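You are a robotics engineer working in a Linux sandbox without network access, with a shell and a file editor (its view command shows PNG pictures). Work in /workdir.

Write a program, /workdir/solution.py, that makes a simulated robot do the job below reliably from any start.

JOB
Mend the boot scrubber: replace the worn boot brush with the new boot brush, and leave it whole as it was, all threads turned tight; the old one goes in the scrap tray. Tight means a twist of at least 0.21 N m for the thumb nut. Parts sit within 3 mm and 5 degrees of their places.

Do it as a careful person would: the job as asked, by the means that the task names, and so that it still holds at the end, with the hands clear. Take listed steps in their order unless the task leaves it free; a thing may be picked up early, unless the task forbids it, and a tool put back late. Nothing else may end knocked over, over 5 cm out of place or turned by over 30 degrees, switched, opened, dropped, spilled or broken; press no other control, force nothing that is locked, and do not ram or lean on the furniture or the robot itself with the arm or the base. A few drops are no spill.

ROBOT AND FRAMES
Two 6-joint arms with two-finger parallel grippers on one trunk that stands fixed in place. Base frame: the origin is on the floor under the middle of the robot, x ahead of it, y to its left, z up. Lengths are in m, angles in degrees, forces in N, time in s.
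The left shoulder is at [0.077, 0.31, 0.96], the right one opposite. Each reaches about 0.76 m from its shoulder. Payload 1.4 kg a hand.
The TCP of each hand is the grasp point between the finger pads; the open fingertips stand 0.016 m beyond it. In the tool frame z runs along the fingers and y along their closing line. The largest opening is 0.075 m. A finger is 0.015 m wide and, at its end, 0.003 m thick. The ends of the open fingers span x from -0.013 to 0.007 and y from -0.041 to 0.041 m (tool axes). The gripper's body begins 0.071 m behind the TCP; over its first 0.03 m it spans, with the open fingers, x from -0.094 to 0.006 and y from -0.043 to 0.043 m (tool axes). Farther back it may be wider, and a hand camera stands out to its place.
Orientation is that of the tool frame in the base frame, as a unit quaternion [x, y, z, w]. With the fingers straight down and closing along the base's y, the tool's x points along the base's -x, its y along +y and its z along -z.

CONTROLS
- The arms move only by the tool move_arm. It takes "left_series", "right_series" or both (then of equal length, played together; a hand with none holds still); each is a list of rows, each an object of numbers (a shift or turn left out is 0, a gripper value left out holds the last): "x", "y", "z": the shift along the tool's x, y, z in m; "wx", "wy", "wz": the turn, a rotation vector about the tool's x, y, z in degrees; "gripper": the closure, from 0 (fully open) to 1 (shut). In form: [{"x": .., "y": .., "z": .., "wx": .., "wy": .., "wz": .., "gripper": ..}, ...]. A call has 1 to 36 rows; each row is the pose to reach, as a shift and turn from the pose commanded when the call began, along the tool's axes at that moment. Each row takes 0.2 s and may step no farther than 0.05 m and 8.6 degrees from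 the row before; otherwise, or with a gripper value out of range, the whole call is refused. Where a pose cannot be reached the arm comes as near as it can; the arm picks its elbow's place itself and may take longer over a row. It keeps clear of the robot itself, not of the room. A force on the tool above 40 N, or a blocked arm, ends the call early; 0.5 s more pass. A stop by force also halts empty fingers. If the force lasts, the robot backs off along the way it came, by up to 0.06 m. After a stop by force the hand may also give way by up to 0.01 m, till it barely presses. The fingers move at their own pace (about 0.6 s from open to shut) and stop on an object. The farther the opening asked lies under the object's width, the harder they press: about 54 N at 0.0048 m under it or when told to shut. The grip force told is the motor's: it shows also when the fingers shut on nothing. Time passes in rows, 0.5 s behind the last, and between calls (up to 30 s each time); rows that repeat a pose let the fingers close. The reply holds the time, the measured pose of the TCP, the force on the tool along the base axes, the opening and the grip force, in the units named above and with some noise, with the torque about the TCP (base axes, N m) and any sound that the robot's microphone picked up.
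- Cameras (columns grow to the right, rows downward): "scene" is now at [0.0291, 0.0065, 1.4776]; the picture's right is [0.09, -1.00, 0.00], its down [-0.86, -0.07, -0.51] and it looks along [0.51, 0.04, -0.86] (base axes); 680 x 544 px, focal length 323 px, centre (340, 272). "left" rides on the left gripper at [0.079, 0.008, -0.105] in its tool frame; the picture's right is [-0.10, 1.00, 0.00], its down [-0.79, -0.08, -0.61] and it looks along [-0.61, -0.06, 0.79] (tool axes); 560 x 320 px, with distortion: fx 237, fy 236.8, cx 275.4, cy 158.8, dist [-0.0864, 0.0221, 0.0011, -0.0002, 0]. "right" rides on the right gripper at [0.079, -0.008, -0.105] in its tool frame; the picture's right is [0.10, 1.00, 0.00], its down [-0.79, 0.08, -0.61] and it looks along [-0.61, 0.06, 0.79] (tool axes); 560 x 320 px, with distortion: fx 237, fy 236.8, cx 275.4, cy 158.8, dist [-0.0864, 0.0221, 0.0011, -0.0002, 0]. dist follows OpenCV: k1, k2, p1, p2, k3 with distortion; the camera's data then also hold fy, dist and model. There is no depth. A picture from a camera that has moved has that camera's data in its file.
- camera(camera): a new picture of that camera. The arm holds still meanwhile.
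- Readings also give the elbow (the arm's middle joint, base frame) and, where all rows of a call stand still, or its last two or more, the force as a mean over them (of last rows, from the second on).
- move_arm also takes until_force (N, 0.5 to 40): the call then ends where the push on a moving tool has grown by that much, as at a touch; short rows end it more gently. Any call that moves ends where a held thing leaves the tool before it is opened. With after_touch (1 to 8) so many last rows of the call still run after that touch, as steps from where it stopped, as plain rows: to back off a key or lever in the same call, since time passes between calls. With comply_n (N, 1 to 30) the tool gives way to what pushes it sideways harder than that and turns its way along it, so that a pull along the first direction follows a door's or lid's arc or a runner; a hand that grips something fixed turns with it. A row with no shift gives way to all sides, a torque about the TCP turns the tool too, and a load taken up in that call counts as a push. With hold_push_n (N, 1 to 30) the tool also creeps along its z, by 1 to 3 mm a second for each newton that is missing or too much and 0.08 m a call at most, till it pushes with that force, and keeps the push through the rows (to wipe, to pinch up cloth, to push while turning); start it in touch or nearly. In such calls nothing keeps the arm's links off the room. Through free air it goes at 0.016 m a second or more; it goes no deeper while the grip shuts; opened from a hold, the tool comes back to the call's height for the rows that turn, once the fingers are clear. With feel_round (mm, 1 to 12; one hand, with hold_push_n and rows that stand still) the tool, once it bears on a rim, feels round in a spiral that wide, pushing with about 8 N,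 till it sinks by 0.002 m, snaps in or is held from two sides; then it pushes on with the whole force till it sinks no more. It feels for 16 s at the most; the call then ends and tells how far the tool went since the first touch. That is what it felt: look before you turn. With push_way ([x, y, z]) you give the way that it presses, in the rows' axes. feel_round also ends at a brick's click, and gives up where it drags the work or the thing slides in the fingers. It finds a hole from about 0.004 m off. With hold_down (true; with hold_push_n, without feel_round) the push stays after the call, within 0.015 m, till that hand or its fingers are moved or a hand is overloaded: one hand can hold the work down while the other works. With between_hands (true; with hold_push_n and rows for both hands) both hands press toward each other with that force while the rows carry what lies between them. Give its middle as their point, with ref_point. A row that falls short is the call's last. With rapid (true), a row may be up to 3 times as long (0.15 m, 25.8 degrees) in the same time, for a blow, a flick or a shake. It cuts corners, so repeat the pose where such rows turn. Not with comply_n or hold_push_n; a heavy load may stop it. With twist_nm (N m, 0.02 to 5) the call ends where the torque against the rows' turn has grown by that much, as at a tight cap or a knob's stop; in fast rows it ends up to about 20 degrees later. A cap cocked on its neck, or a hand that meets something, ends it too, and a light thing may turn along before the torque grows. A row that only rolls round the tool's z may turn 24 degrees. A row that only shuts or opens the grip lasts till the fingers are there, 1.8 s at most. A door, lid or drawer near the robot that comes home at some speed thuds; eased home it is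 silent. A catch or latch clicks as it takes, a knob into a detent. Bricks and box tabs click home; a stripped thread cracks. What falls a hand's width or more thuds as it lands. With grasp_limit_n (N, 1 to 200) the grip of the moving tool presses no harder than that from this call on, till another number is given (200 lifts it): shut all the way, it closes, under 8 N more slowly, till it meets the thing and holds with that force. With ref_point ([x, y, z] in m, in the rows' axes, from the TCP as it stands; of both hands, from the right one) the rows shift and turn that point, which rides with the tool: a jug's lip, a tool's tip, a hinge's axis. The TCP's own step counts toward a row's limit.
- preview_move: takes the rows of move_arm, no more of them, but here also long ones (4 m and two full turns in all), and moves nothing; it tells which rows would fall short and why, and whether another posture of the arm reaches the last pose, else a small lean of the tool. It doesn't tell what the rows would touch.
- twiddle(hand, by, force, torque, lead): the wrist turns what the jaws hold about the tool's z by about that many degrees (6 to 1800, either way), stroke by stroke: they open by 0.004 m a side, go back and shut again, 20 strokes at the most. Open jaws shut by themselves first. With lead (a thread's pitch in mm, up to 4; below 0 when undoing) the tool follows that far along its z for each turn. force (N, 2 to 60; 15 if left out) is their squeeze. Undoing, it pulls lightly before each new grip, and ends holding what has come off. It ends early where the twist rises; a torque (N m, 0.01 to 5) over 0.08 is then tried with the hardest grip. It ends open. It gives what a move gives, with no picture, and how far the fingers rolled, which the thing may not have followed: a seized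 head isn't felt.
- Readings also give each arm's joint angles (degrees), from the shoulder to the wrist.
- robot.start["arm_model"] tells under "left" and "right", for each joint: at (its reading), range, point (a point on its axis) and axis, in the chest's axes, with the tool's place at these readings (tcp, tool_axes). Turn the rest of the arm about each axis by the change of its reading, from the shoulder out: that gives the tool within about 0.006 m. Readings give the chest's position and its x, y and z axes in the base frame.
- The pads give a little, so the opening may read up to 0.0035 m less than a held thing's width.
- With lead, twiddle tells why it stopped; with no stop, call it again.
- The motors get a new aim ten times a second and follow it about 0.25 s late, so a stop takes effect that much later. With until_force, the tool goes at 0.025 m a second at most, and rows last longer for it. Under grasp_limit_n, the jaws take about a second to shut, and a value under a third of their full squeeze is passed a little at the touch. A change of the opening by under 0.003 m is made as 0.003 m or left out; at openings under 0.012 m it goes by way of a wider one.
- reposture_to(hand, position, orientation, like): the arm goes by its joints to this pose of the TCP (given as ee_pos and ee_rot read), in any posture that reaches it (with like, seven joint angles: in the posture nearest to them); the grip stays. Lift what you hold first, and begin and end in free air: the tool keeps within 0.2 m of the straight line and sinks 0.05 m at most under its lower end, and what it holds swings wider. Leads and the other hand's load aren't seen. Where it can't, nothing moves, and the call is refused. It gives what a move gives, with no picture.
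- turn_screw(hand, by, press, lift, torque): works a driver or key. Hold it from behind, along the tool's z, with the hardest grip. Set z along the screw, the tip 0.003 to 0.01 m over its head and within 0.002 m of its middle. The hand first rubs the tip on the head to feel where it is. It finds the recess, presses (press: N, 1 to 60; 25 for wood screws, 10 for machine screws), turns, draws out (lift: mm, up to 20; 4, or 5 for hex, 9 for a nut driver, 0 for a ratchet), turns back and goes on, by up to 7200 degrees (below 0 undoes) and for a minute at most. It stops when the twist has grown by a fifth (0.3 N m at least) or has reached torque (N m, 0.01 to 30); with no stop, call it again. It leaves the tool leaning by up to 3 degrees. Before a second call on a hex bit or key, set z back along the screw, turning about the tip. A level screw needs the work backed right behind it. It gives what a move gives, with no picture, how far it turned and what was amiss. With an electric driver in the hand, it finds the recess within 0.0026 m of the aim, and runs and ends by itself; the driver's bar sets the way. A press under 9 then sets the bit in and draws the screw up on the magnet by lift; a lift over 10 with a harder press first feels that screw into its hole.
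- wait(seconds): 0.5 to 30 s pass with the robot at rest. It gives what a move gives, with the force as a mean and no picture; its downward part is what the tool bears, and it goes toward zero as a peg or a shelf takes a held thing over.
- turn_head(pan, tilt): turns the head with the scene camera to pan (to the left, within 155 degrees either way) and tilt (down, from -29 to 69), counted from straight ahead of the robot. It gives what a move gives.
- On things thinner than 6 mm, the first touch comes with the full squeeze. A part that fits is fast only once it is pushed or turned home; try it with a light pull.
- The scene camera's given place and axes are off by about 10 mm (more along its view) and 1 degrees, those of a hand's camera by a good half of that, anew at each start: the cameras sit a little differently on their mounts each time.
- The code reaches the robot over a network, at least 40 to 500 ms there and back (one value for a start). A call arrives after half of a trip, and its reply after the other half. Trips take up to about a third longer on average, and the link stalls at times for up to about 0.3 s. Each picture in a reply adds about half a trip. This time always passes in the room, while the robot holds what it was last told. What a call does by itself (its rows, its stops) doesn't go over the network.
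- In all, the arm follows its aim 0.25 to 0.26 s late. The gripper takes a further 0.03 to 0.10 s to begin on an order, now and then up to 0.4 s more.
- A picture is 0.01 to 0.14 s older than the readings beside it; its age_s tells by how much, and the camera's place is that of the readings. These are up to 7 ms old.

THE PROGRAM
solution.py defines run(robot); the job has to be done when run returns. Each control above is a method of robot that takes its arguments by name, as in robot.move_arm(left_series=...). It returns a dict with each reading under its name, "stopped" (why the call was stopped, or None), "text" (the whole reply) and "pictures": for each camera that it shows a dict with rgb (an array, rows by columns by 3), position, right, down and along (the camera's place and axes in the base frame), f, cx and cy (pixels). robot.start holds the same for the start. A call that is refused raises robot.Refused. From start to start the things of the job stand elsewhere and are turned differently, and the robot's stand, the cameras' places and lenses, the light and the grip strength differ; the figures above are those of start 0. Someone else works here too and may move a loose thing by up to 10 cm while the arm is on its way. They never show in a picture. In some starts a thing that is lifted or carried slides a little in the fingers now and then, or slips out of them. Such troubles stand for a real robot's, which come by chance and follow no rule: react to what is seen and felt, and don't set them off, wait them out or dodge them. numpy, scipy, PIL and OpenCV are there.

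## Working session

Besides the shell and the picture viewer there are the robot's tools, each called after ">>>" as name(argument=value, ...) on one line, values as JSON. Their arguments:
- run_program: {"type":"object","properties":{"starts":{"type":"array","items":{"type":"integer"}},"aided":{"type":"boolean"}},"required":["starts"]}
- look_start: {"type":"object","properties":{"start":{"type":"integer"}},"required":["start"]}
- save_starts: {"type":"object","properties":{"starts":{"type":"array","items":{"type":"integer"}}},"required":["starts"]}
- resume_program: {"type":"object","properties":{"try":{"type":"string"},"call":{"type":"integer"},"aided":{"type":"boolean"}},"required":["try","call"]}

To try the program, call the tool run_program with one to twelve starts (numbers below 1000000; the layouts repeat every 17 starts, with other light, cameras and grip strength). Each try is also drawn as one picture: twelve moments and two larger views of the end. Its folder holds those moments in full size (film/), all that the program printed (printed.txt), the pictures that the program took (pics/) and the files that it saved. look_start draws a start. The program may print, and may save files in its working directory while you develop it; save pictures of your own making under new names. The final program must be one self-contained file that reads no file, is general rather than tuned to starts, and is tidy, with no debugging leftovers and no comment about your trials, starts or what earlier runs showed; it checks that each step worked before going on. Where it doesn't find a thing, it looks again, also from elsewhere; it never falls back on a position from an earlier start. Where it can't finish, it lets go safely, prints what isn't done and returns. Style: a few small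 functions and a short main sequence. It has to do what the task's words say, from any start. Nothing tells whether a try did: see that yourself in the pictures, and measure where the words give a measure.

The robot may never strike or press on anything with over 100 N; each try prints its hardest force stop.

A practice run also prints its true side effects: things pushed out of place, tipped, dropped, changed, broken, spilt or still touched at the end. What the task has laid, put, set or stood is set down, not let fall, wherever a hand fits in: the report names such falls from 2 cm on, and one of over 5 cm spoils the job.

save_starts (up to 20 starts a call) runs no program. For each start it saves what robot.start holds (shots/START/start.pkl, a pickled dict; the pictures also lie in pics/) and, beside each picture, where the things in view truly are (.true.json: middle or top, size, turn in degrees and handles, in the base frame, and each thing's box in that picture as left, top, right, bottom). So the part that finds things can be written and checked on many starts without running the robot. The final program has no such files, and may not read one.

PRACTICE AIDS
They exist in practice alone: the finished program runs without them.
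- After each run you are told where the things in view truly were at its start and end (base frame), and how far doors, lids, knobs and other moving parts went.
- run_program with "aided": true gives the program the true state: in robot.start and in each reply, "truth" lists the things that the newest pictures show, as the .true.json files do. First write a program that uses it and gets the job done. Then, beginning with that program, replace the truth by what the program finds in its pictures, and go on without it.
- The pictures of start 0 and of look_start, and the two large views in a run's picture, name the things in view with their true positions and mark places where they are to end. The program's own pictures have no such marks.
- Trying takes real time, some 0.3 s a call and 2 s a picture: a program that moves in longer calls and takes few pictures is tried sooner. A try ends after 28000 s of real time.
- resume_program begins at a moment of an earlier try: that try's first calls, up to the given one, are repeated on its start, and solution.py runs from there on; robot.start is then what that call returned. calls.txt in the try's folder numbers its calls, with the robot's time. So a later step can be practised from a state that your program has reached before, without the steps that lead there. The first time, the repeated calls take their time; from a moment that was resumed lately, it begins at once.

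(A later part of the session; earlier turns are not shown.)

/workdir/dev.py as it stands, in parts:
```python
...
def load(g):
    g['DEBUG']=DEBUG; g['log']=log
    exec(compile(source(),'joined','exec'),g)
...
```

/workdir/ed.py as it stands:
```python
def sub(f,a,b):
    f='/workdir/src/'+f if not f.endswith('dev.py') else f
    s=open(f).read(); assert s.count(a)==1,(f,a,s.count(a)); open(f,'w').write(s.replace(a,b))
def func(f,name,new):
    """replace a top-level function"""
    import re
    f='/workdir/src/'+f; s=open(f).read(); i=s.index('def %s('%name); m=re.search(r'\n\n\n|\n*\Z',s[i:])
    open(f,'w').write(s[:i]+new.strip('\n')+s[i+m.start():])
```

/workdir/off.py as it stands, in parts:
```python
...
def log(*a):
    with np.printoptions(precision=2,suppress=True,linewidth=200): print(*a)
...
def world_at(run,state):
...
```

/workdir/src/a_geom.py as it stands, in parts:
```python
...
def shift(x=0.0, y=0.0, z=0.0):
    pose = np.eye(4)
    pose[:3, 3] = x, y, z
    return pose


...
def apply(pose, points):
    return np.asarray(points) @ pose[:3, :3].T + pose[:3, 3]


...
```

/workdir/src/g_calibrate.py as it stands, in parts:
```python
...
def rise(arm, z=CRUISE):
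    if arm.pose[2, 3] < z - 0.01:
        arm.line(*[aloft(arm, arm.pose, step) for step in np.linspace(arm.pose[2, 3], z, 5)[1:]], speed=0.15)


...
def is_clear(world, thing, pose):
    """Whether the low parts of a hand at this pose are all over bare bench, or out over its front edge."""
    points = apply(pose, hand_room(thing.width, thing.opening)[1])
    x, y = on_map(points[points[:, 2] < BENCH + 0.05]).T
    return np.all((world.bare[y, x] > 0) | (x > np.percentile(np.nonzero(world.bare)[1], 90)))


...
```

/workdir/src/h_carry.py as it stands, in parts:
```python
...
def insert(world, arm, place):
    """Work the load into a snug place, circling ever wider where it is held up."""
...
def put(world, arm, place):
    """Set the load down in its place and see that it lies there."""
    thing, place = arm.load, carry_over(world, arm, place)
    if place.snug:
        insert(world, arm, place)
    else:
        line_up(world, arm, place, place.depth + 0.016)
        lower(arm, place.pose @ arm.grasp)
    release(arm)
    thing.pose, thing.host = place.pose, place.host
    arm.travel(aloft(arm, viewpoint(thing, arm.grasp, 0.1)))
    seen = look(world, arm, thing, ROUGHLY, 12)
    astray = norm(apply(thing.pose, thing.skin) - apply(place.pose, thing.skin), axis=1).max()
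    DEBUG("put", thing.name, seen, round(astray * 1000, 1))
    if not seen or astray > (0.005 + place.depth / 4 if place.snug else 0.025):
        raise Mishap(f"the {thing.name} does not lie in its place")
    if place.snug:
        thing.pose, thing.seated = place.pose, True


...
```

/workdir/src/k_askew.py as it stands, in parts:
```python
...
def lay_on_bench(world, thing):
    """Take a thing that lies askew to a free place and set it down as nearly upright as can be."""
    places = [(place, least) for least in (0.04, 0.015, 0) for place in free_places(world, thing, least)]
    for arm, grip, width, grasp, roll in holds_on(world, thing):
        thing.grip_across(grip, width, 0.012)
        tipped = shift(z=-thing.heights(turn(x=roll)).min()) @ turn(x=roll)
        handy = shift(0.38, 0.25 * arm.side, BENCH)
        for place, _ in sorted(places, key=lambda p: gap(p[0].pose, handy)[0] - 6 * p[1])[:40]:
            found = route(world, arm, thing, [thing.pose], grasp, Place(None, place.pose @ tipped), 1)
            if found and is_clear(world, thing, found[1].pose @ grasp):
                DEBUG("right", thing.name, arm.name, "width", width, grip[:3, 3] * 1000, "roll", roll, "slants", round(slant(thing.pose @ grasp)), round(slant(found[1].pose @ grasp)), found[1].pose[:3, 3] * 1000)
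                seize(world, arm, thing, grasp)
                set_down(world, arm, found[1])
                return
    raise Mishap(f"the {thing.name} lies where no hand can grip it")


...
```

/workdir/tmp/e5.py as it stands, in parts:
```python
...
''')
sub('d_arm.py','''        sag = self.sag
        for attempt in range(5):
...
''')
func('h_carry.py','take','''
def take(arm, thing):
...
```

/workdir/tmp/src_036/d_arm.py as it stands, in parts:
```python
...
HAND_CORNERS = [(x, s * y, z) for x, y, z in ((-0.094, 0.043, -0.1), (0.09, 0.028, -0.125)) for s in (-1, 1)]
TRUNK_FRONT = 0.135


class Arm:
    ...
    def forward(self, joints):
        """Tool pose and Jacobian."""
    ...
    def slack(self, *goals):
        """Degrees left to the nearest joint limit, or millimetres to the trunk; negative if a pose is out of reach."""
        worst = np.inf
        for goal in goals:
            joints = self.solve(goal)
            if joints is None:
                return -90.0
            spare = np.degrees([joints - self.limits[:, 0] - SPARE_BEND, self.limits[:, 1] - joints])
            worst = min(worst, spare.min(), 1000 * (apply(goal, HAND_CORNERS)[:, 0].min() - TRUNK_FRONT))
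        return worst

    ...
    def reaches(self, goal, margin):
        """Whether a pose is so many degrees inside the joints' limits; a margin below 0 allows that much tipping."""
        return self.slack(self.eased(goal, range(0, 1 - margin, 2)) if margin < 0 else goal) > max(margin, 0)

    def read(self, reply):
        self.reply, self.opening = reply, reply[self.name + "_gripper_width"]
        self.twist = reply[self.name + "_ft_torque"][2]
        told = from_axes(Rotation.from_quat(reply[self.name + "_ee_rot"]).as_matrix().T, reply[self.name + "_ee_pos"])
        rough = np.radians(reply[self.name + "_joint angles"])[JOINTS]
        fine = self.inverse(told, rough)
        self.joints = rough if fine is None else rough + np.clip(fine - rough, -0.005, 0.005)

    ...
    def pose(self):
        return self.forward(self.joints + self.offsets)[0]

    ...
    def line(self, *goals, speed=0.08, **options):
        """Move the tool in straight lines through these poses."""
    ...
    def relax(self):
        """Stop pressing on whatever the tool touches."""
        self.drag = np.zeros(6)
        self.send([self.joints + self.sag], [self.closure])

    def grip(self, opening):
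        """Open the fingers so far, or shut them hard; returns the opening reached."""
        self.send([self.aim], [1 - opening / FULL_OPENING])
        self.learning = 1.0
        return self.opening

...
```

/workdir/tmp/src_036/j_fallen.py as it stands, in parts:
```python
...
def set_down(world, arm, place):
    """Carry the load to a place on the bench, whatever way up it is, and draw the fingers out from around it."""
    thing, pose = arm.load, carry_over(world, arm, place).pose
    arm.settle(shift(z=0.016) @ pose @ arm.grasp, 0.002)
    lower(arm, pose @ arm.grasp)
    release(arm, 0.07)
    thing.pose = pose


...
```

```bash
cd /workdir && cat > tmp/sing.py <<'E'
import sys; sys.path.insert(0,'/workdir')
from off import *
import glob
w=world_at('037_start5',2); A={a.name:a for a in w.arms}
def info(m):
    a=A[m[0]]; P,J=a.forward(m[2]); Jn=J*np.array([1,1,1,.2,.2,.2])[:,None]; wrist=apply(P,[0,0,-.19])
    return np.abs(inv(J).T[:3]).sum(1).max(), np.linalg.svd(Jn)[1][-1], norm(wrist[:2]-a.points[0,:2]), P
M=pickle.load(open('runs/038_start5/moves.pkl','rb'))
for m in M:
    if 657<m[-1]<686: g,s,r,P=info(m); log(m[-1],np.degrees(m[2]),round(g,1),round(s,3),round(r,3),P[:3,2],P[:3,0])
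print(np.degrees(A['left'].range).round(), A['left'].points.round(3), A['left'].tool[:3,3])
G=[]
for f in glob.glob('runs/03[2]_*/moves.pkl'):
    g=[info(m)[:3] for m in pickle.load(open(f,'rb'))]; G.append((max(x[0] for x in g),min(x[1] for x in g),min(x[2] for x in g)))
log(np.array(G).T*[[1],[100],[1]])
E
python tmp/sing.py; grep -h "stopped in row.*force on" runs/038_start5/dbg.txt | cut -c130-500; grep -l "force on the tool passed" runs/03*/dbg.txt
```

```text
657.9 [18.38 35.59 69.88 78.5  77.89 13.35] 15.8 0.064 0.38 [-0.13 -0.18 -0.98] [-0.99  0.09  0.12]
662.6 [-18.47 -19.88 151.29  11.9   76.    -9.78] 15.1 0.086 0.151 [ 0.63 -0.05 -0.78] [-0.78 -0.09 -0.62]
665.2 [-18.77  -7.89 157.77  -4.75  77.57  -8.93] 15.0 0.085 0.153 [ 0.6  -0.02 -0.8 ] [-0.8  -0.11 -0.59]
667.0 [-18.56  -6.57 156.86  -2.71  78.23  -8.4 ] 14.8 0.086 0.155 [ 0.56 -0.03 -0.83] [-0.82 -0.13 -0.56]
668.1 [-18.52  -6.67 156.98  -2.97  78.13  -8.54] 14.8 0.086 0.155 [ 0.57 -0.03 -0.82] [-0.82 -0.12 -0.56]
669.3 [-18.53  -6.72 156.99  -2.93  78.13  -8.55] 14.8 0.086 0.155 [ 0.57 -0.03 -0.82] [-0.82 -0.12 -0.56]
672.3 [-18.58 -21.48 147.26  20.65  77.77  -8.49] 14.7 0.087 0.15 [ 0.58 -0.03 -0.81] [-0.81 -0.12 -0.57]
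676.7 [-42.8   -7.   145.26   5.21  57.46 -27.03] 15.1 0.078 0.205 [ 0.73 -0.05 -0.68] [-0.68 -0.11 -0.73]
679.5 [-42.82   8.59 152.71 -18.88  57.27 -27.26] 15.7 0.07 0.205 [ 0.74 -0.05 -0.67] [-0.67 -0.09 -0.74]
681.1 [-42.86   7.57 153.59 -19.72  57.11 -27.79] 15.8 0.069 0.203 [ 0.75 -0.04 -0.66] [-0.66 -0.08 -0.75]
682.7 [-42.89   7.58 153.61 -19.72  57.26 -27.51] 15.8 0.069 0.203 [ 0.75 -0.04 -0.66] [-0.66 -0.08 -0.75]
684.3 [-42.73   7.53 153.58 -19.51  57.58 -27.51] 15.7 0.07 0.203 [ 0.75 -0.04 -0.66] [-0.66 -0.08 -0.75]
685.9 [-42.95   7.59 153.93 -20.03  57.05 -27.87] 15.8 0.069 0.202 [ 0.75 -0.04 -0.66] [-0.66 -0.08 -0.75]
[[-148.  173.]
 [ -88.  118.]
 [   2.  175.]
 [ -88.   88.]
 [   2.  178.]
 [-118.  118.]] [[0.06  0.3   0.919]
 [0.08  0.297 0.96 ]
 [0.102 0.293 1.223]
 [0.349 0.25  1.253]
 [0.387 0.243 1.178]
 [0.348 0.25  1.144]] [0.3021 0.2519 1.0132]
[[25.19 56.13 27.45 34.3  19.5  39.37 32.18 34.25 30.3  26.67 28.56 38.74]
 [ 3.37  1.61  2.88  2.85  4.05  2.32  2.49  2.5   2.48  3.17  2.67  2.3 ]
 [ 0.14  0.14  0.14  0.14  0.14  0.14  0.14  0.14  0.14  0.14  0.14  0.14]]
6 (left hand): the force on the tool passed its limit at 46 N (the readings are from after the stop) (hand on the robot's body); the commanded pose is now the measured one
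ow 5 (left hand): the force on the tool passed its limit at 54 N (the readings are from after the stop) (hand on the robot's body); the commanded pose is now the measured one
runs/030_start13/dbg.txt
runs/032_start72/dbg.txt
runs/035_start2/dbg.txt
runs/037_start12/dbg.txt
runs/038_start5/dbg.txt
```

```bash
cd /workdir && grep -H "force on the tool passed" runs/0[23]*/dbg.txt | sed 's/stops so far.*stopped in//; s/(the readings are from after the stop)//; s/the force on the tool passed its limit//; s/; the comm.*//' | cut -c6-190; cat > tmp/fold.py <<'E'
import sys; sys.path.insert(0,'/workdir')
from off import *
import glob,re
w=world_at('037_start5',2); A={a.name:a for a in w.arms}
rows=[]
for f in sorted(glob.glob('runs/03[02578]_*/moves.pkl')):
    run=f.split('/')[1]; txt=open(f'runs/{run}/dbg.txt').read()
    bad={float(m[1]):('HIT' if 'passed its' in m[2] else 'body') for m in re.finditer(r't([\d.]+) [lr] n ([^\n]*robot\'s body[^\n]*)',txt)}
    for m in pickle.load(open(f,'rb')):
        a=A[m[0]]; P=a.forward(m[2])[0]; C=apply(P,HAND_CORNERS); sh=np.array([.06,.3*a.side])
        k=norm(C[:,:2]-sh,axis=1).argmin()
        rows.append((round(norm(C[k,:2]-sh),3),round(C[k,2],2),round(np.degrees(m[2][2])),run,m[-1],bad.get(round(m[-1],1),''),round(C[:,0].min(),3),round(C[C[:,0].argmin(),1],2)))
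seen=set()
for r in sorted(rows):
    key=(r[3],r[5])
    if key not in seen and (r[0]<.135 or r[5]): seen.add(key); print(*r)
print(np.percentile([r[2] for r in rows],[90,99,99.9,100]))
E
python tmp/fold.py | head -50
```

```text
030_start13/dbg.txt:  t358.0 l n 1 [354.66  85.35 807.29] F [ 0.1 -1.3  1. ] Tz -0.04 w 47.3 g 0.1   row 1 (left hand):  at 40 N 
030_start13/dbg.txt:  t419.4 l n 1 [353.97  81.55 805.48] F [ 1.4 -0.9 -1.2] Tz -0.04 w 57.5 g 0.0   row 1 (left hand):  at 40 N 
032_start72/dbg.txt:  t282.8 l n 6 [372.62 377.88 847.9 ] F [-2.1 -0.4  2.3] Tz -0.03 w 29.6 g 57.9   row 4 (left hand):  at 40 N 
032_start72/dbg.txt:  t351.0 l n 6 [392.74 523.64 843.26] F [-2.6 -0.3  5.8] Tz -0.02 w 29.6 g 58.7   row 4 (left hand):  at 40 N 
035_start2/dbg.txt:  t975.5 l n 6 [344.94 177.97 882.02] F [-2.1  0.3  1.7] Tz -0.01 w 69.9 g 0.0   row 4 (left hand):  at 46 N 
035_start2/dbg.txt:  t978.7 l n 6 [338.66 176.08 880.78] F [-1.9  2.1  1.6] Tz -0.01 w 70.2 g 0.1   row 5 (left hand):  at 46 N 
035_start2/dbg.txt:  t981.7 l n 1 [325.97 182.56 855.6 ] F [ 1.1 -0.2 -1.6] Tz -0.07 w 60.5 g 0.0   row 1 (left hand):  at 44 N 
037_start12/dbg.txt:  t2052.6 l n 3 [385.17 584.68 801.96] F [ 0.7 -0.4 -1.1] Tz -0.01 w 74.5 g 0.1   row 3 (left hand):  at 40 N 
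038_start5/dbg.txt:  t665.2 l n 6 [330.75 358.54 827.73] F [1.5 1.2 1.2] Tz -0.14 w 2.7 g 59.0   row 6 (left hand):  at 46 N  (hand on the robot's body)
038_start5/dbg.txt:  t667.0 l n 6 [326.28 357.77 822.31] F [ 0.   0.7 -0.9] Tz -0.12 w 2.7 g 58.5   row 5 (left hand):  at 54 N  (hand on the robot's body)
0.035 1.07 130 035_start1 583.2  0.086 -0.32
0.045 1.03 137 035_start1 536.6 body 0.098 -0.37
0.059 1.08 124 037_start1 456.8  0.104 0.25
0.061 1.03 135 030_start2 230.7 body 0.115 0.27
0.061 1.03 135 030_start2 235.0  0.114 0.27
0.086 1.15 103 035_start7 594.7  0.145 -0.3
0.087 1.15 103 032_start75 214.2  0.147 -0.3
0.092 1.16 102 035_start5 1033.4  0.148 0.34
0.094 1.15 102 032_start70 37.3  0.152 0.34
0.094 1.15 102 035_start2 882.4  0.15 0.35
0.094 1.16 99 032_start76 1158.1  0.154 -0.3
0.094 1.16 101 032_start73 465.4  0.15 0.34
0.096 1.02 129 032_start69 659.5  0.135 0.21
0.1 1.15 100 030_start8 85.2  0.16 -0.3
0.102 1.16 99 032_start71 675.0  0.161 0.34
0.103 1.15 99 032_start74 752.2  0.162 0.29
0.103 1.16 99 032_start81 24.6  0.163 0.35
0.104 1.15 99 030_start4 664.1  0.162 0.34
0.104 1.16 99 035_start6 656.1  0.164 -0.29
0.105 1.16 99 035_start3 36.5  0.165 0.29
0.106 1.15 99 032_start66 7.1  0.165 -0.34
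0.106 1.15 99 032_start72 6.7  0.166 -0.35
0.106 1.15 99 035_start0 929.4  0.163 0.35
0.106 1.15 99 035_start12 485.0  0.166 -0.3
0.106 1.15 100 030_start13 1.6  0.165 0.29
0.106 1.16 98 030_start0 539.2  0.164 0.35
0.107 0.94 147 038_start5 672.3  0.161 0.37
0.107 1.15 99 030_start15 1.7  0.166 0.29
0.107 1.15 99 032_start67 21.4  0.167 -0.35
0.107 1.16 97 032_start68 744.5  0.165 0.34
0.11 0.87 157 038_start5 667.0 HIT 0.163 0.37
0.111 1.13 105 037_start10 652.4  0.166 -0.27
0.114 0.91 136 037_start10 628.7 body 0.145 -0.41
0.116 1.02 125 037_start6 740.1  0.17 0.26
0.12 0.95 143 037_start2 391.4  0.172 0.22
0.129 1.08 112 037_start14 504.4  0.183 -0.34
0.252 0.93 123 032_start69 361.9 body 0.125 -0.06
0.449 0.88 62 035_start2 631.4 body 0.163 -0.14
[121. 150. 161. 173.]
```

```bash
cd /workdir && python - <<'E'
from ed import *
sub('d_arm.py','TRUNK_FRONT = 0.135\n','TRUNK_FRONT, SHOULDER_SIZE = 0.135, 0.135\n')
sub('d_arm.py','''            worst = min(worst, spare.min(), 1000 * (apply(goal, HAND_CORNERS)[:, 0].min() - TRUNK_FRONT))
''','''            corners = apply(goal, HAND_CORNERS)
            room = np.r_[corners[:, 0] - TRUNK_FRONT, norm(corners - self.points[0], axis=1) - SHOULDER_SIZE]
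            worst = min(worst, spare.min(), 1000 * room.min())
''')
sub('d_arm.py','or millimetres to the trunk;','or millimetres to the body;')
func('h_carry.py','release','''
def drawn_out(pose):
    """Where a hand goes before it rises: sideways, if it is so slanted that one finger lies under its load."""
    return shift(*-0.07 * pose[:2, 2]) @ pose if abs(pose[2, 1]) > 0.4 else pose


def release(arm):
    arm.relax()
    arm.grip(arm.load.opening)
    arm.load = None
    if gap(arm.pose, drawn_out(arm.pose))[0] > 0.01:
        arm.line(drawn_out(arm.pose), speed=0.04, touching=True)
    rise(arm)
''')
sub('j_fallen.py','release(arm, 0.07)','release(arm)')
sub('j_fallen.py','''whatever way up it is, and draw the fingers out from around it."""''','''whatever way up it is."""''')
sub('k_askew.py','''            if found and is_clear(world, thing, found[1].pose @ grasp):
''','''            hands = [found[1].pose @ grasp, drawn_out(found[1].pose @ grasp)] if found else []
            if hands and all(is_clear(world, thing, hand) and arm.reaches(hand, 1) for hand in hands):
''')
E
ls runs/038_start5/pics | grep png | tr '\n' ' '; cd runs/038_start5/pics; python ../../../mont.py /workdir/tmp/m.png 3 0.85 $(ls *_left.png *_right.png | sort -n | sed -n '2,7p;14,16p')
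```

```text
249_left.png 252_left.png 254_left.png 256_left.png 259_left.png 261_left.png 263_left.png 266_left.png 268_left.png 270_left.png 273_left.png 275_left.png 277_left.png 281_right.png 283_right.png 285_right.png 290_left.png 292_left.png 297_left.png 299_left.png 305_left.png 308_left.png 314_left.png 324_left.png 326_left.png 328_left.png 330_left.png 333_left.png 336_scene.png 339_left.png 341_left.png 347_left.png 349_left.png 353_left.png 364_left.png 
```

View /workdir/tmp/m.png

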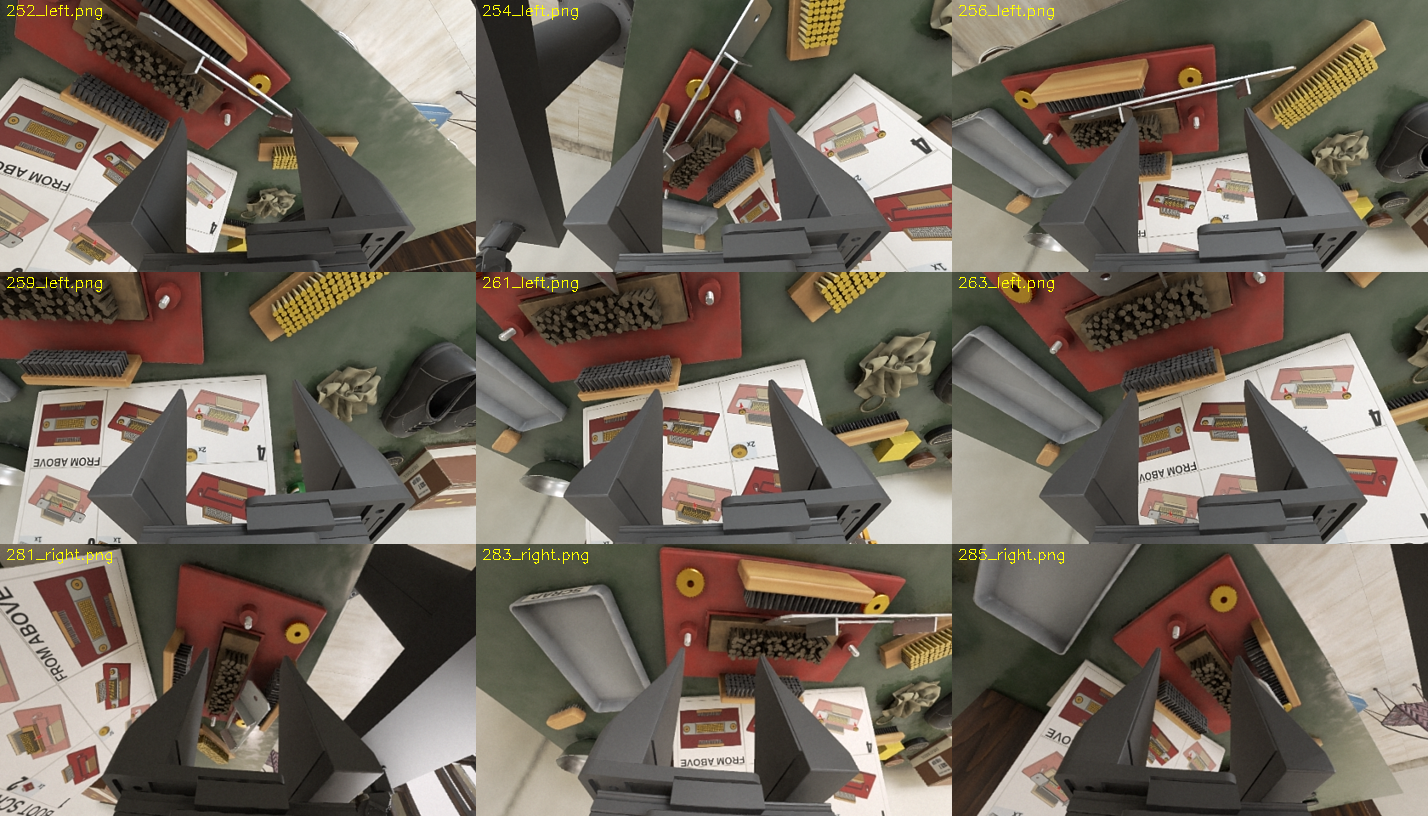

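```bash
cd /workdir && wc -l src/*.py && cat src/k_askew.py
```

```text
   88 src/a_geom.py
  115 src/b_shapes.py
  187 src/c_vision.py
  196 src/d_arm.py
  139 src/e_world.py
  184 src/g_calibrate.py
  316 src/h_carry.py
  105 src/i_nuts.py
  110 src/j_fallen.py
  209 src/k_askew.py
   46 src/z_main.py
 1695 total
# ---------------------------------------------------------------- a brush or frame that has fallen

RAY_STEP, RAY_CELLS = 0.006, np.array([200, 120])  # a grid of a camera's rays, so many to each side


def surface(parts, rng, count=500):
    """Points strewn over the outside of the parts, their normals, and the part that each lies on."""
    hulls = [ConvexHull(part.corners) for part in parts]
    faces = np.vstack([hull.points[hull.simplices] for hull in hulls])
    areas = norm(np.cross(faces[:, 1] - faces[:, 0], faces[:, 2] - faces[:, 0]), axis=1)
    k = rng.choice(len(faces), count, p=areas / areas.sum())
    points = (faces[k] * rng.dirichlet([1, 1, 1], count)[..., None]).sum(1)
    normals = np.vstack([hull.equations[:, :3] for hull in hulls])[k]
    outside = [clearance([point], parts) > 0 for point in points + 0.001 * normals]
    owners = np.repeat(range(len(parts)), [hull.nsimplex for hull in hulls])[k]
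    return points[outside], normals[outside], owners[outside]


def evidence(world, view, thing):
    """Along each ray: how much better each part's colour fits than what else is there, and how far off that is."""
    def unlike(colour):
        light = np.clip((seen * colour).sum(-1) / (colour * colour).sum(-1), 0.5, 1.5)
        return np.minimum(norm(seen - light[..., None] * colour, axis=-1), 25)

    x, y = np.meshgrid(*[np.arange(-n, n + 1) * RAY_STEP for n in RAY_CELLS])
    rays, others = np.stack([x, y, np.ones_like(x)], -1), world.shape(world.besides(thing), view.pose) + view.hand
    depths = np.array([depth_to(part, rays.reshape(-1, 3)).reshape(x.shape) for part in others])
    ground = rays * (view.pose[2, 3] - BENCH) / np.maximum(-rays @ view.pose[2, :3, None], 0.1)
    x, y = on_map(apply(view.pose, ground)).T
    covered, rgb = np.isfinite(depths.min(0)), view.sample(view.pixels(rays)) @ inv(OPPONENT).T
    bare = (cv2.erode(world.bare, np.ones((7, 7)))[y, x].T > 0) & view.shows(rays) & ~covered
    cast = np.median([*rgb[bare], COLOURS["bench"]], 0) / COLOURS["bench"]
    seen = (rgb / cast * np.sqrt(cast[1])) @ OPPONENT.T
    clutter = np.where(bare, np.inf, np.minimum(unlike(OPPONENT @ COLOURS["pale"]), 15))
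    rival = np.where(covered, unlike(np.array([part.colour for part in others])[depths.argmin(0)]),
                     np.minimum(unlike(OPPONENT @ COLOURS["bench"]), clutter))
    return np.float32([(rival - unlike(part.colour)) * view.shows(rays) for part in thing.parts]), depths.min(0)


def relief(parts, middle, cells):
    """A map of the height of the parts around middle, each made a little slimmer."""
    heights = np.zeros((2 * cells + 1,) * 2, np.float32)
    for part in sorted(parts, key=lambda part: part.corners[:, 2].max()):
        rim = cv2.convexHull(np.int32(np.round((part.corners[:, :2] - middle[:2, 3]) / CELL + cells)))
        cv2.fillConvexPoly(heights, rim, part.corners[:, 2].max() - BENCH)
    return BENCH + cv2.erode(heights, np.ones((3, 3)))


class Guesser:
    """Searches near middle for the pose, at any slant, in which a thing rests on something and its colours fit best.

    A guess is the place of the thing's centre with its roll, pitch and yaw."""

    def __init__(self, world, thing, views, middle):
        self.rng, self.views, self.middle = world.rng, views, middle[:2, 3]
        self.foot = shift(z=-thing.skin[:, 2].max() / 2)
        self.points, self.normals, self.owner = surface([part.at(self.foot) for part in thing.parts], self.rng)
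        self.heights = relief(world.shape(world.besides(thing), np.eye(4)), middle, 120)
        self.clues = [evidence(world, view, thing) for view in views]

    def place(self, guesses):
        """The surface's points and normals for each guess, and how high it floats."""
        turns = Rotation.from_euler("xyz", guesses[:, 3:]).as_matrix().transpose(0, 2, 1)
        at = self.points @ turns + guesses[:, None, :3]
        x, y = np.clip(np.int32((at[..., :2] - self.middle) / CELL + 120.5), 0, 240).transpose(2, 0, 1)
        return at, self.normals @ turns, (at[..., 2] - self.heights[y, x]).min(1)

    def rate(self, guesses, blur, strictness=2000):
        at, facing, afloat = self.place(guesses)
        total = -strictness * np.maximum(abs(afloat) - 0.006, 0)
        for view, (fits, depth) in zip(self.views, self.clues):
            seen, towards = apply(inv(view.pose), at), view.pose[:3, 3] - at
            cell = np.int32(seen[..., :2] / np.maximum(seen[..., 2:], 0.01) / RAY_STEP + RAY_CELLS + 0.5)
            x, y = np.clip(cell, 0, 2 * RAY_CELLS).transpose(2, 0, 1)
            shown = np.maximum((facing * towards).sum(2), 0) * (seen[..., 2] < depth[y, x] + 0.005)
            blurred = np.array([cv2.GaussianBlur(fit, (0, 0), blur) for fit in fits])
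            total += (blurred[self.owner, y, x] * shown / norm(towards, axis=2)).mean(1)
        return total

    def guess(self, pose):
        centre = pose @ inv(self.foot)
        return np.r_[centre[:3, 3], Rotation.from_matrix(centre[:3, :3]).as_euler("xyz")]

    def best(self, near, roll, spread, thousands, blurs):
        """Strew guesses near a pose and roll, drop them, and breed the best while the pictures get sharper."""
        mean = self.guess(near) * [1, 1, 1, 0, 1, 1] + [0, 0, 0, np.radians(roll), 0, 0]
        guesses = self.rng.normal(mean, spread, (thousands * 1000, 6))
        guesses[:, 2] -= np.hstack([self.place(some)[2] for some in np.split(guesses, thousands)])
        for blur in blurs:
            scores = np.hstack([self.rate(some, blur) for some in np.split(guesses, len(guesses) // 1000)])
            best = guesses[np.argsort(-scores)[:50]]
            guesses = self.rng.normal(np.repeat(best, 20, 0), blur * np.array([.0012, .0012, .0008, .025, .01, .01]))
        return from_vector(np.r_[best[0, :3], Rotation.from_euler("xyz", best[0, 3:]).as_rotvec()]) @ self.foot


def share_seen(world, thing, views, pose):
    return np.mean([world.match(view, thing, pose, CLOSELY, 8)[1] for view in views])


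def fit_askew(world, thing, views, middle):
    """Note the thing's pose near middle that suits the pictures best. False if none is good."""
    def judge(pose):
        for view in 2 * views:
            pose = world.match(view, thing, pose, (6, 6, 6, 5, 3, 3), 10)[0]
        likeness = guesser.rate(guesser.guess(pose)[None], 1, 0)[0]
        unlikely = not world.may_lie(thing, pose, 0.008)
        return share_seen(world, thing, views, pose) + 0.03 * likeness - 0.3 * unlikely, pose

    guesser = Guesser(world, thing, views, middle)
    fits = [judge(guesser.best(middle, roll, [.06, .06, 0, .4, .2, .5], 12, np.geomspace(7, 1, 12)))
            for roll in (0, 70, -70, 180)] + [judge(thing.pose)]
    near = max(fits, key=lambda fit: fit[0])[1]
    fits += [judge(guesser.best(near, roll, [.004, .004, 0, .05, .05, .05], 1, (1.5, 1))) for roll in range(0, 360, 30)]
    score, thing.pose = max(fits, key=lambda fit: fit[0])
    DEBUG("askew", thing.name, [(round(float(f[0]), 2), round(tilt_of(f[1]))) for f in sorted(fits, key=lambda f: -f[0])[:3]], thing.pose[:3, 3] * 1000, Rotation.from_matrix(thing.pose[:3, :3]).as_euler("xyz", True))
    return score > 0.65


def find_askew(world, thing):
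    """Find a loose brush or frame at any slant: where it was lost, on the scrubber, or level anywhere."""
    thing.grip_across(np.eye(4), thing.full_width)
    lost = level(thing.pose)
    for middle, overhead in product((lost, world.base.pose @ shift(-0.1), world.base.pose @ shift(0.1)), (False, True)):
        if overhead:  # shows a frame that is edge-on from the front
            views = [hand_view(world, middle @ shift(x), CRUISE + 0.06, 0, -0.05, -25) for x in (-0.07, 0, 0.07)]
        else:
            views = [hand_view(world, middle, CRUISE + 0.06, roll) for roll in SIDES]
        thing.pose = middle
        found = any(world.search(view, thing, middle, 0.2, 1) for view in views)
        if found and share_seen(world, thing, views, thing.pose) > 0.93:
            DEBUG("askew", thing.name, "level", round(share_seen(world, thing, views, thing.pose), 2), round(tilt_of(thing.pose)), thing.pose[:3, 3] * 1000)
            return
        if fit_askew(world, thing, views, middle):
            return
    thing.pose = lost
    find(world, thing)


def grips_on(world, thing):
    """Frames along whose y axis the fingers can close on a thing, each with the width there."""
    top, along, across = thing.skin[:, 2].max(), (-0.055, -0.03, 0, 0.03, 0.055), (-0.012, 0, 0.012)
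    if thing is world.frame:  # across the rails, or on a scraper blade
        grips = [(shift(x), 0.06) for x in along]
        grips += [(shift(x, y, 0.015) @ turn(z=90), 0.003) for x, y in product((-0.0784, 0.0784), across)]
    else:  # across the board or the bristles, from the board's back to the bristles' tips, or on the board's end
        grips = [(shift(x, 0, 0.011), 0.052) for x in (-0.08, *along, 0.08)]
        grips += [(shift(x, 0, top - 0.01), 0.036) for x in along]
        grips += [(shift(x, y * 0.7, top / 2) @ turn(x=90), top) for x, y in product(along, across)]
        grips += [(shift(x, y, 0.009) @ turn(x=90), 0.018) for x, y in product((-0.086, 0.086), across)]
    return [(grip @ turn(z=angle), width) for grip, width in grips for angle in (0, 180)]


def rolls_for(thing, grasp):
    """The least rolls at which a hand, slanted far or very far, can set a thing down and open."""
    points = apply(grasp, hand_room(thing.width + 0.006, thing.opening)[1])
    rolls = [roll for roll in sorted(range(-180, 180, 5), key=abs) if slant(turn(x=roll) @ grasp) < 58
             and apply(turn(x=roll), points)[:, 2].min() > thing.heights(turn(x=roll)).min() - 0.004]
    return {*rolls[:1], *[roll for roll in rolls if slant(turn(x=roll) @ grasp) < 46][:1]}


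def holds_on(world, thing):
    """The ways to grip a thing as it lies, each with a roll at which to set it down; the likelier ones first."""
    ways = []
    for (grip, width), lean in product(grips_on(world, thing), range(-180, 180, 10)):
        grasp = grip @ hand_at(np.eye(4), 0, lean)
        thing.grip_across(grip, width, 0.012)
        if slant(thing.pose @ grasp) > 46:
            continue
        parts, points = hand_room(width + 0.006, thing.opening)
        lowest = apply(thing.pose @ grasp, points)[:, 2].min()
        if lowest < BENCH or clearance(apply(inv(grasp), thing.skin), parts) < 0:
            continue
        arms = [arm for arm in world.arms
                if all(fits_hand(world, arm, thing, viewpoint(thing, grasp, up), 1) for up in (0, 0.035))]
        for arm, roll in product(arms, rolls_for(thing, grasp)):
            first, last = slant(thing.pose @ grasp), slant(turn(x=roll) @ grasp)
            effort = max(abs(roll), 4 * abs(roll) - 105) + first / 2 + max(last / 2, 2 * last - 68) + 300 * abs(grip[0, 3])
            ways.append((effort + world.rng.normal(0, 4 * thing.mishaps), arm, grip, width, grasp, roll))
    return [way[1:] for way in sorted(ways, key=lambda way: way[0])]


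def lay_on_bench(world, thing):
    """Take a thing that lies askew to a free place and set it down as nearly upright as can be."""
    places = [(place, least) for least in (0.04, 0.015, 0) for place in free_places(world, thing, least)]
    for arm, grip, width, grasp, roll in holds_on(world, thing):
        thing.grip_across(grip, width, 0.012)
        tipped = shift(z=-thing.heights(turn(x=roll)).min()) @ turn(x=roll)
        handy = shift(0.38, 0.25 * arm.side, BENCH)
        for place, _ in sorted(places, key=lambda p: gap(p[0].pose, handy)[0] - 6 * p[1])[:40]:
            found = route(world, arm, thing, [thing.pose], grasp, Place(None, place.pose @ tipped), 1)
            hands = [found[1].pose @ grasp, drawn_out(found[1].pose @ grasp)] if found else []
            if hands and all(is_clear(world, thing, hand) and arm.reaches(hand, 1) for hand in hands):
                DEBUG("right", thing.name, arm.name, "width", width, grip[:3, 3] * 1000, "roll", roll, "slants", round(slant(thing.pose @ grasp)), round(slant(found[1].pose @ grasp)), found[1].pose[:3, 3] * 1000)
                seize(world, arm, thing, grasp)
                set_down(world, arm, found[1])
                return
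    raise Mishap(f"the {thing.name} lies where no hand can grip it")


def set_level(world, thing):
    """Find a loose brush or frame and see to it that it lies level."""
    for _ in range(3):
        find_askew(world, thing)
        if tilt_of(thing.pose) < LEVEL:
            return
        lay_on_bench(world, thing)
    raise Mishap(f"the {thing.name} does not lie level")
```

```bash
cd /workdir && cat src/d_arm.py
```

```text
# ---------------------------------------------------------------- the arms

JOINTS = [0, 1, 3, 4, 5, 6]  # the third of the seven readings is a blank
STICKING = np.radians([0.21, 0.68, 0.4, 0.34, 0.3, 0.29])  # how far a moving joint trails its command
SPARE_BEND = np.radians([0, 0, 27, 0, 0, 0])  # a straighter elbow leaves no reach in hand
FULL_OPENING, ROW_TIME = 0.075, 0.2
HAND_CORNERS = [(x, s * y, z) for x, y, z in ((-0.094, 0.043, -0.1), (0.09, 0.028, -0.125)) for s in (-1, 1)]
TRUNK_FRONT, SHOULDER_SIZE = 0.135, 0.135


class Arm:
    """One arm. Poses are true tool poses: the joint readings corrected by what its camera has shown."""

    def __init__(self, robot, name):
        self.robot, self.name, self.side = robot, name, 1 if name == "left" else -1
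        model, chest = robot.start["arm_model"][name], np.array(robot.start["chest position"])
        self.zero, self.range = np.radians(model["at"])[JOINTS], np.radians(model["range"])[JOINTS]
        self.points, self.axes = np.array(model["point"])[JOINTS] + chest, np.array(model["axis"])[JOINTS]
        self.axes /= norm(self.axes, axis=1, keepdims=True)
        self.tool = from_axes(model["tool_axes"], model["tcp"] + chest)
        self.offsets = np.zeros(6)
        self.read(robot.start)
        self.aim, self.closure, self.load, self.grasp = self.joints, 0.0, None, None
        self.drag, self.sag, self.learning = np.zeros(6), np.zeros(6), 1.0
        self.mount = inv(self.forward(self.joints)[0]) @ View(robot.start["pictures"][name]).pose

    @property
    def limits(self):
        """The joints' limits hold for the readings as well as for the true angles."""
        return self.range - np.c_[np.minimum(self.offsets, 0), np.maximum(self.offsets, 0)]

    def forward(self, joints):
        """Tool pose and Jacobian."""
        pose, axes, points = np.eye(4), [], []
        for axis, point, angle in zip(self.axes, self.points, joints - self.zero):
            axes.append(pose[:3, :3] @ axis)
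            points.append(apply(pose, point))
            pose = pose @ from_vector(np.r_[point, axis * angle]) @ shift(*-point)
        pose = pose @ self.tool
        return pose, np.c_[np.cross(axes, pose[:3, 3] - points), axes].T

    def inverse(self, goal, joints):
        """Joint angles for a tool pose, limits aside, or None if the arm is too short."""
        for _ in range(25):
            pose, jacobian = self.forward(joints)
            miss = np.r_[goal[:3, 3] - pose[:3, 3], cv2.Rodrigues(goal[:3, :3] @ pose[:3, :3].T)[0][:, 0]]
            if abs(miss).max() < 1e-5:
                return joints
            step = np.linalg.solve(jacobian.T @ jacobian + 1e-6 * np.eye(6), jacobian.T @ miss)
            joints = joints + step * min(1, 0.5 / abs(step).max())
        return None

    def bearing(self, pose):
        return np.degrees(np.arctan2(*(pose[:2, 3] - self.points[0, :2])[::-1]))

    def roll(self, pose):
        """How far a tool pose is turned from the arm's own direction."""
        return (yaw_of(pose @ DOWN) - self.bearing(pose) + 180) % 360 - 180

    def solve(self, goal):
        """The joint readings at which the tool is truly at goal, or None."""
        azimuth, roll = np.radians([self.bearing(goal), self.roll(goal)])
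        joints = self.inverse(goal, np.array([azimuth * self.axes[0, 2], 0.6, 1.2, 1.1, np.pi / 2, roll * self.side]))
        return None if joints is None else joints - self.offsets

    def slack(self, *goals):
        """Degrees left to the nearest joint limit, or millimetres to the body; negative if a pose is out of reach."""
        worst = np.inf
        for goal in goals:
            joints = self.solve(goal)
            if joints is None:
                return -90.0
            spare = np.degrees([joints - self.limits[:, 0] - SPARE_BEND, self.limits[:, 1] - joints])
            corners = apply(goal, HAND_CORNERS)
            room = np.r_[corners[:, 0] - TRUNK_FRONT, norm(corners - self.points[0], axis=1) - SHOULDER_SIZE]
            worst = min(worst, spare.min(), 1000 * room.min())
        return worst

    def eased(self, goal, tips=range(0, 11, 2), margin=0):
        """The pose tipped outward by the first of these angles that brings it within reach, else by the best."""
        pivot, tried = shift(*goal[:3, 3]) @ turn(z=self.bearing(goal)), []
        for tip in tips:
            pose = pivot @ turn(y=-tip) @ inv(pivot) @ goal
            tried.append((self.slack(pose), pose))
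            if tried[-1][0] > margin:
                break
        return max(tried, key=lambda t: t[0])[1]

    def reaches(self, goal, margin):
        """Whether a pose is so many degrees inside the joints' limits; a margin below 0 allows that much tipping."""
        return self.slack(self.eased(goal, range(0, 1 - margin, 2)) if margin < 0 else goal) > max(margin, 0)

    def read(self, reply):
        self.reply, self.opening = reply, reply[self.name + "_gripper_width"]
        self.twist = reply[self.name + "_ft_torque"][2]
        told = from_axes(Rotation.from_quat(reply[self.name + "_ee_rot"]).as_matrix().T, reply[self.name + "_ee_pos"])
        rough = np.radians(reply[self.name + "_joint angles"])[JOINTS]
        fine = self.inverse(told, rough)
        self.joints = rough if fine is None else rough + np.clip(fine - rough, -0.005, 0.005)

    @property
    def pose(self):
        return self.forward(self.joints + self.offsets)[0]

    def send(self, aims, closures, **options):
        """Play joint commands as the rows of one call."""
        start, rows = inv(self.forward(self.aim)[0]), []
        for aim, closure in zip(aims, closures):
            v = to_vector(start @ self.forward(aim)[0])
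            rows.append(dict(zip(("x", "y", "z", "wx", "wy", "wz", "gripper"),
                                 np.r_[v[:3], np.degrees(v[3:]), closure].tolist())))
        self.read(self.robot.move_arm(**{self.name + "_series": rows}, **options))
        self.aim, self.closure = aims[-1], closures[-1]
        whole = not self.reply["stopped"] and "out of reach" not in self.reply["text"]
        if not whole or "hold_push_n" in options:
            self.aim, self.drag, self.sag, self.learning = self.joints, np.zeros(6), np.zeros(6), 1.0
        DEBUG("move", self, options, len(rows))
        return whole

    def play(self, path, closures=None, touching=False, **options):
        """Follow joint postures, aiming past each by what friction and load hold back. True if nothing stopped it."""
        rows, at = [(self.aim, self.closure)], self.joints
        longest, widest = (0.05, 25) if options.get("rapid") else (0.048, 8.4)
        for joints, closure in zip(path, closures or [self.closure] * len(path)):
            last, moves = rows[-1][0], abs(joints - at) > 0.001
            self.drag, at = np.where(moves, np.sign(joints - at) * STICKING, self.drag), np.where(moves, joints, at)
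            aim = np.where(moves, at + self.drag + self.sag, last)
            aim = np.clip(aim, self.limits[:, 0] + 0.006, self.limits[:, 1] - 0.006)
            distance, angle = gap(self.forward(last)[0], self.forward(aim)[0])
            count = int(max(distance / longest, angle / widest) * 1.03) + 1
            rows += [(last + (aim - last) * (k + 1) / count, closure) for k in range(count)]
        whole = all(self.send(*zip(*rows[k:k + 36]), **options) for k in range(1, len(rows), 36))
        if whole and not touching:
            self.sag = self.sag + self.learning * (self.aim - self.drag - self.sag - self.joints)
            self.learning = 0.6
        return whole

    def postures(self, poses):
        path = [self.solve(self.eased(pose)) for pose in poses]
        if any(joints is None for joints in path):
            raise Mishap("a place is out of reach")
        return path

    def travel(self, *goals):
        """Go by the joints through these poses."""
        path = [self.joints]
        for joints in self.postures(goals):
            poses = [self.forward(path[-1] + (joints - path[-1]) * t)[0] for t in np.linspace(0, 1, 5)]
            count = int(max(max(d / 0.035, a / 14) for d, a in map(gap, poses, poses[1:])) * 4) + 1
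            path += list(np.linspace(path[-1], joints, count + 1)[1:])
        return self.play(path[1:], rapid=True)

    def line(self, *goals, speed=0.08, **options):
        """Move the tool in straight lines through these poses."""
        poses = [self.pose]
        for goal in goals:
            start, (distance, angle) = poses[-1], gap(poses[-1], goal)
            count = int(max(distance / speed / ROW_TIME, angle / 6)) + 1
            poses += [between(start, goal, (k + 1) / count) for k in range(count)]
        return self.play(self.postures(poses[1:]), **options)

    def settle(self, goal, within=0.001):
        """Creep up on goal till the readings say that the tool is there."""
        sag, before = self.sag, self.pose
        for attempt in range(5):
            distance, angle = gap(self.pose, goal)
            if attempt > 1 and distance > 0.002: DEBUG("settle", attempt, round(distance * 1000, 1))
            if distance < within and angle < 0.7:
                return
            if attempt > 1 and distance > (0.006 if gap(self.pose, before)[0] < 0.0015 else 0.01):
                self.sag = sag
                self.relax()
                raise Mishap(f"the {self.name} hand met something")
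            before = self.pose
            self.line(goal, goal, goal, speed=max(0.02, distance * 1.5))

    def relax(self):
        """Stop pressing on whatever the tool touches."""
        self.drag = np.zeros(6)
        self.send([self.joints + self.sag], [self.closure])

    def grip(self, opening):
        """Open the fingers so far, or shut them hard; returns the opening reached."""
        self.send([self.aim], [1 - opening / FULL_OPENING])
        self.learning = 1.0
        return self.opening

    def snap(self):
        view = View(self.robot.camera(camera=self.name)["pictures"][self.name])
        view.pose = self.pose @ self.mount
        if self.load:
            self.load.pose = self.pose @ inv(self.grasp)
        view.hand = [part.at(inv(self.mount)) for part in hand_parts(self.opening, self.side)]
        return view
```

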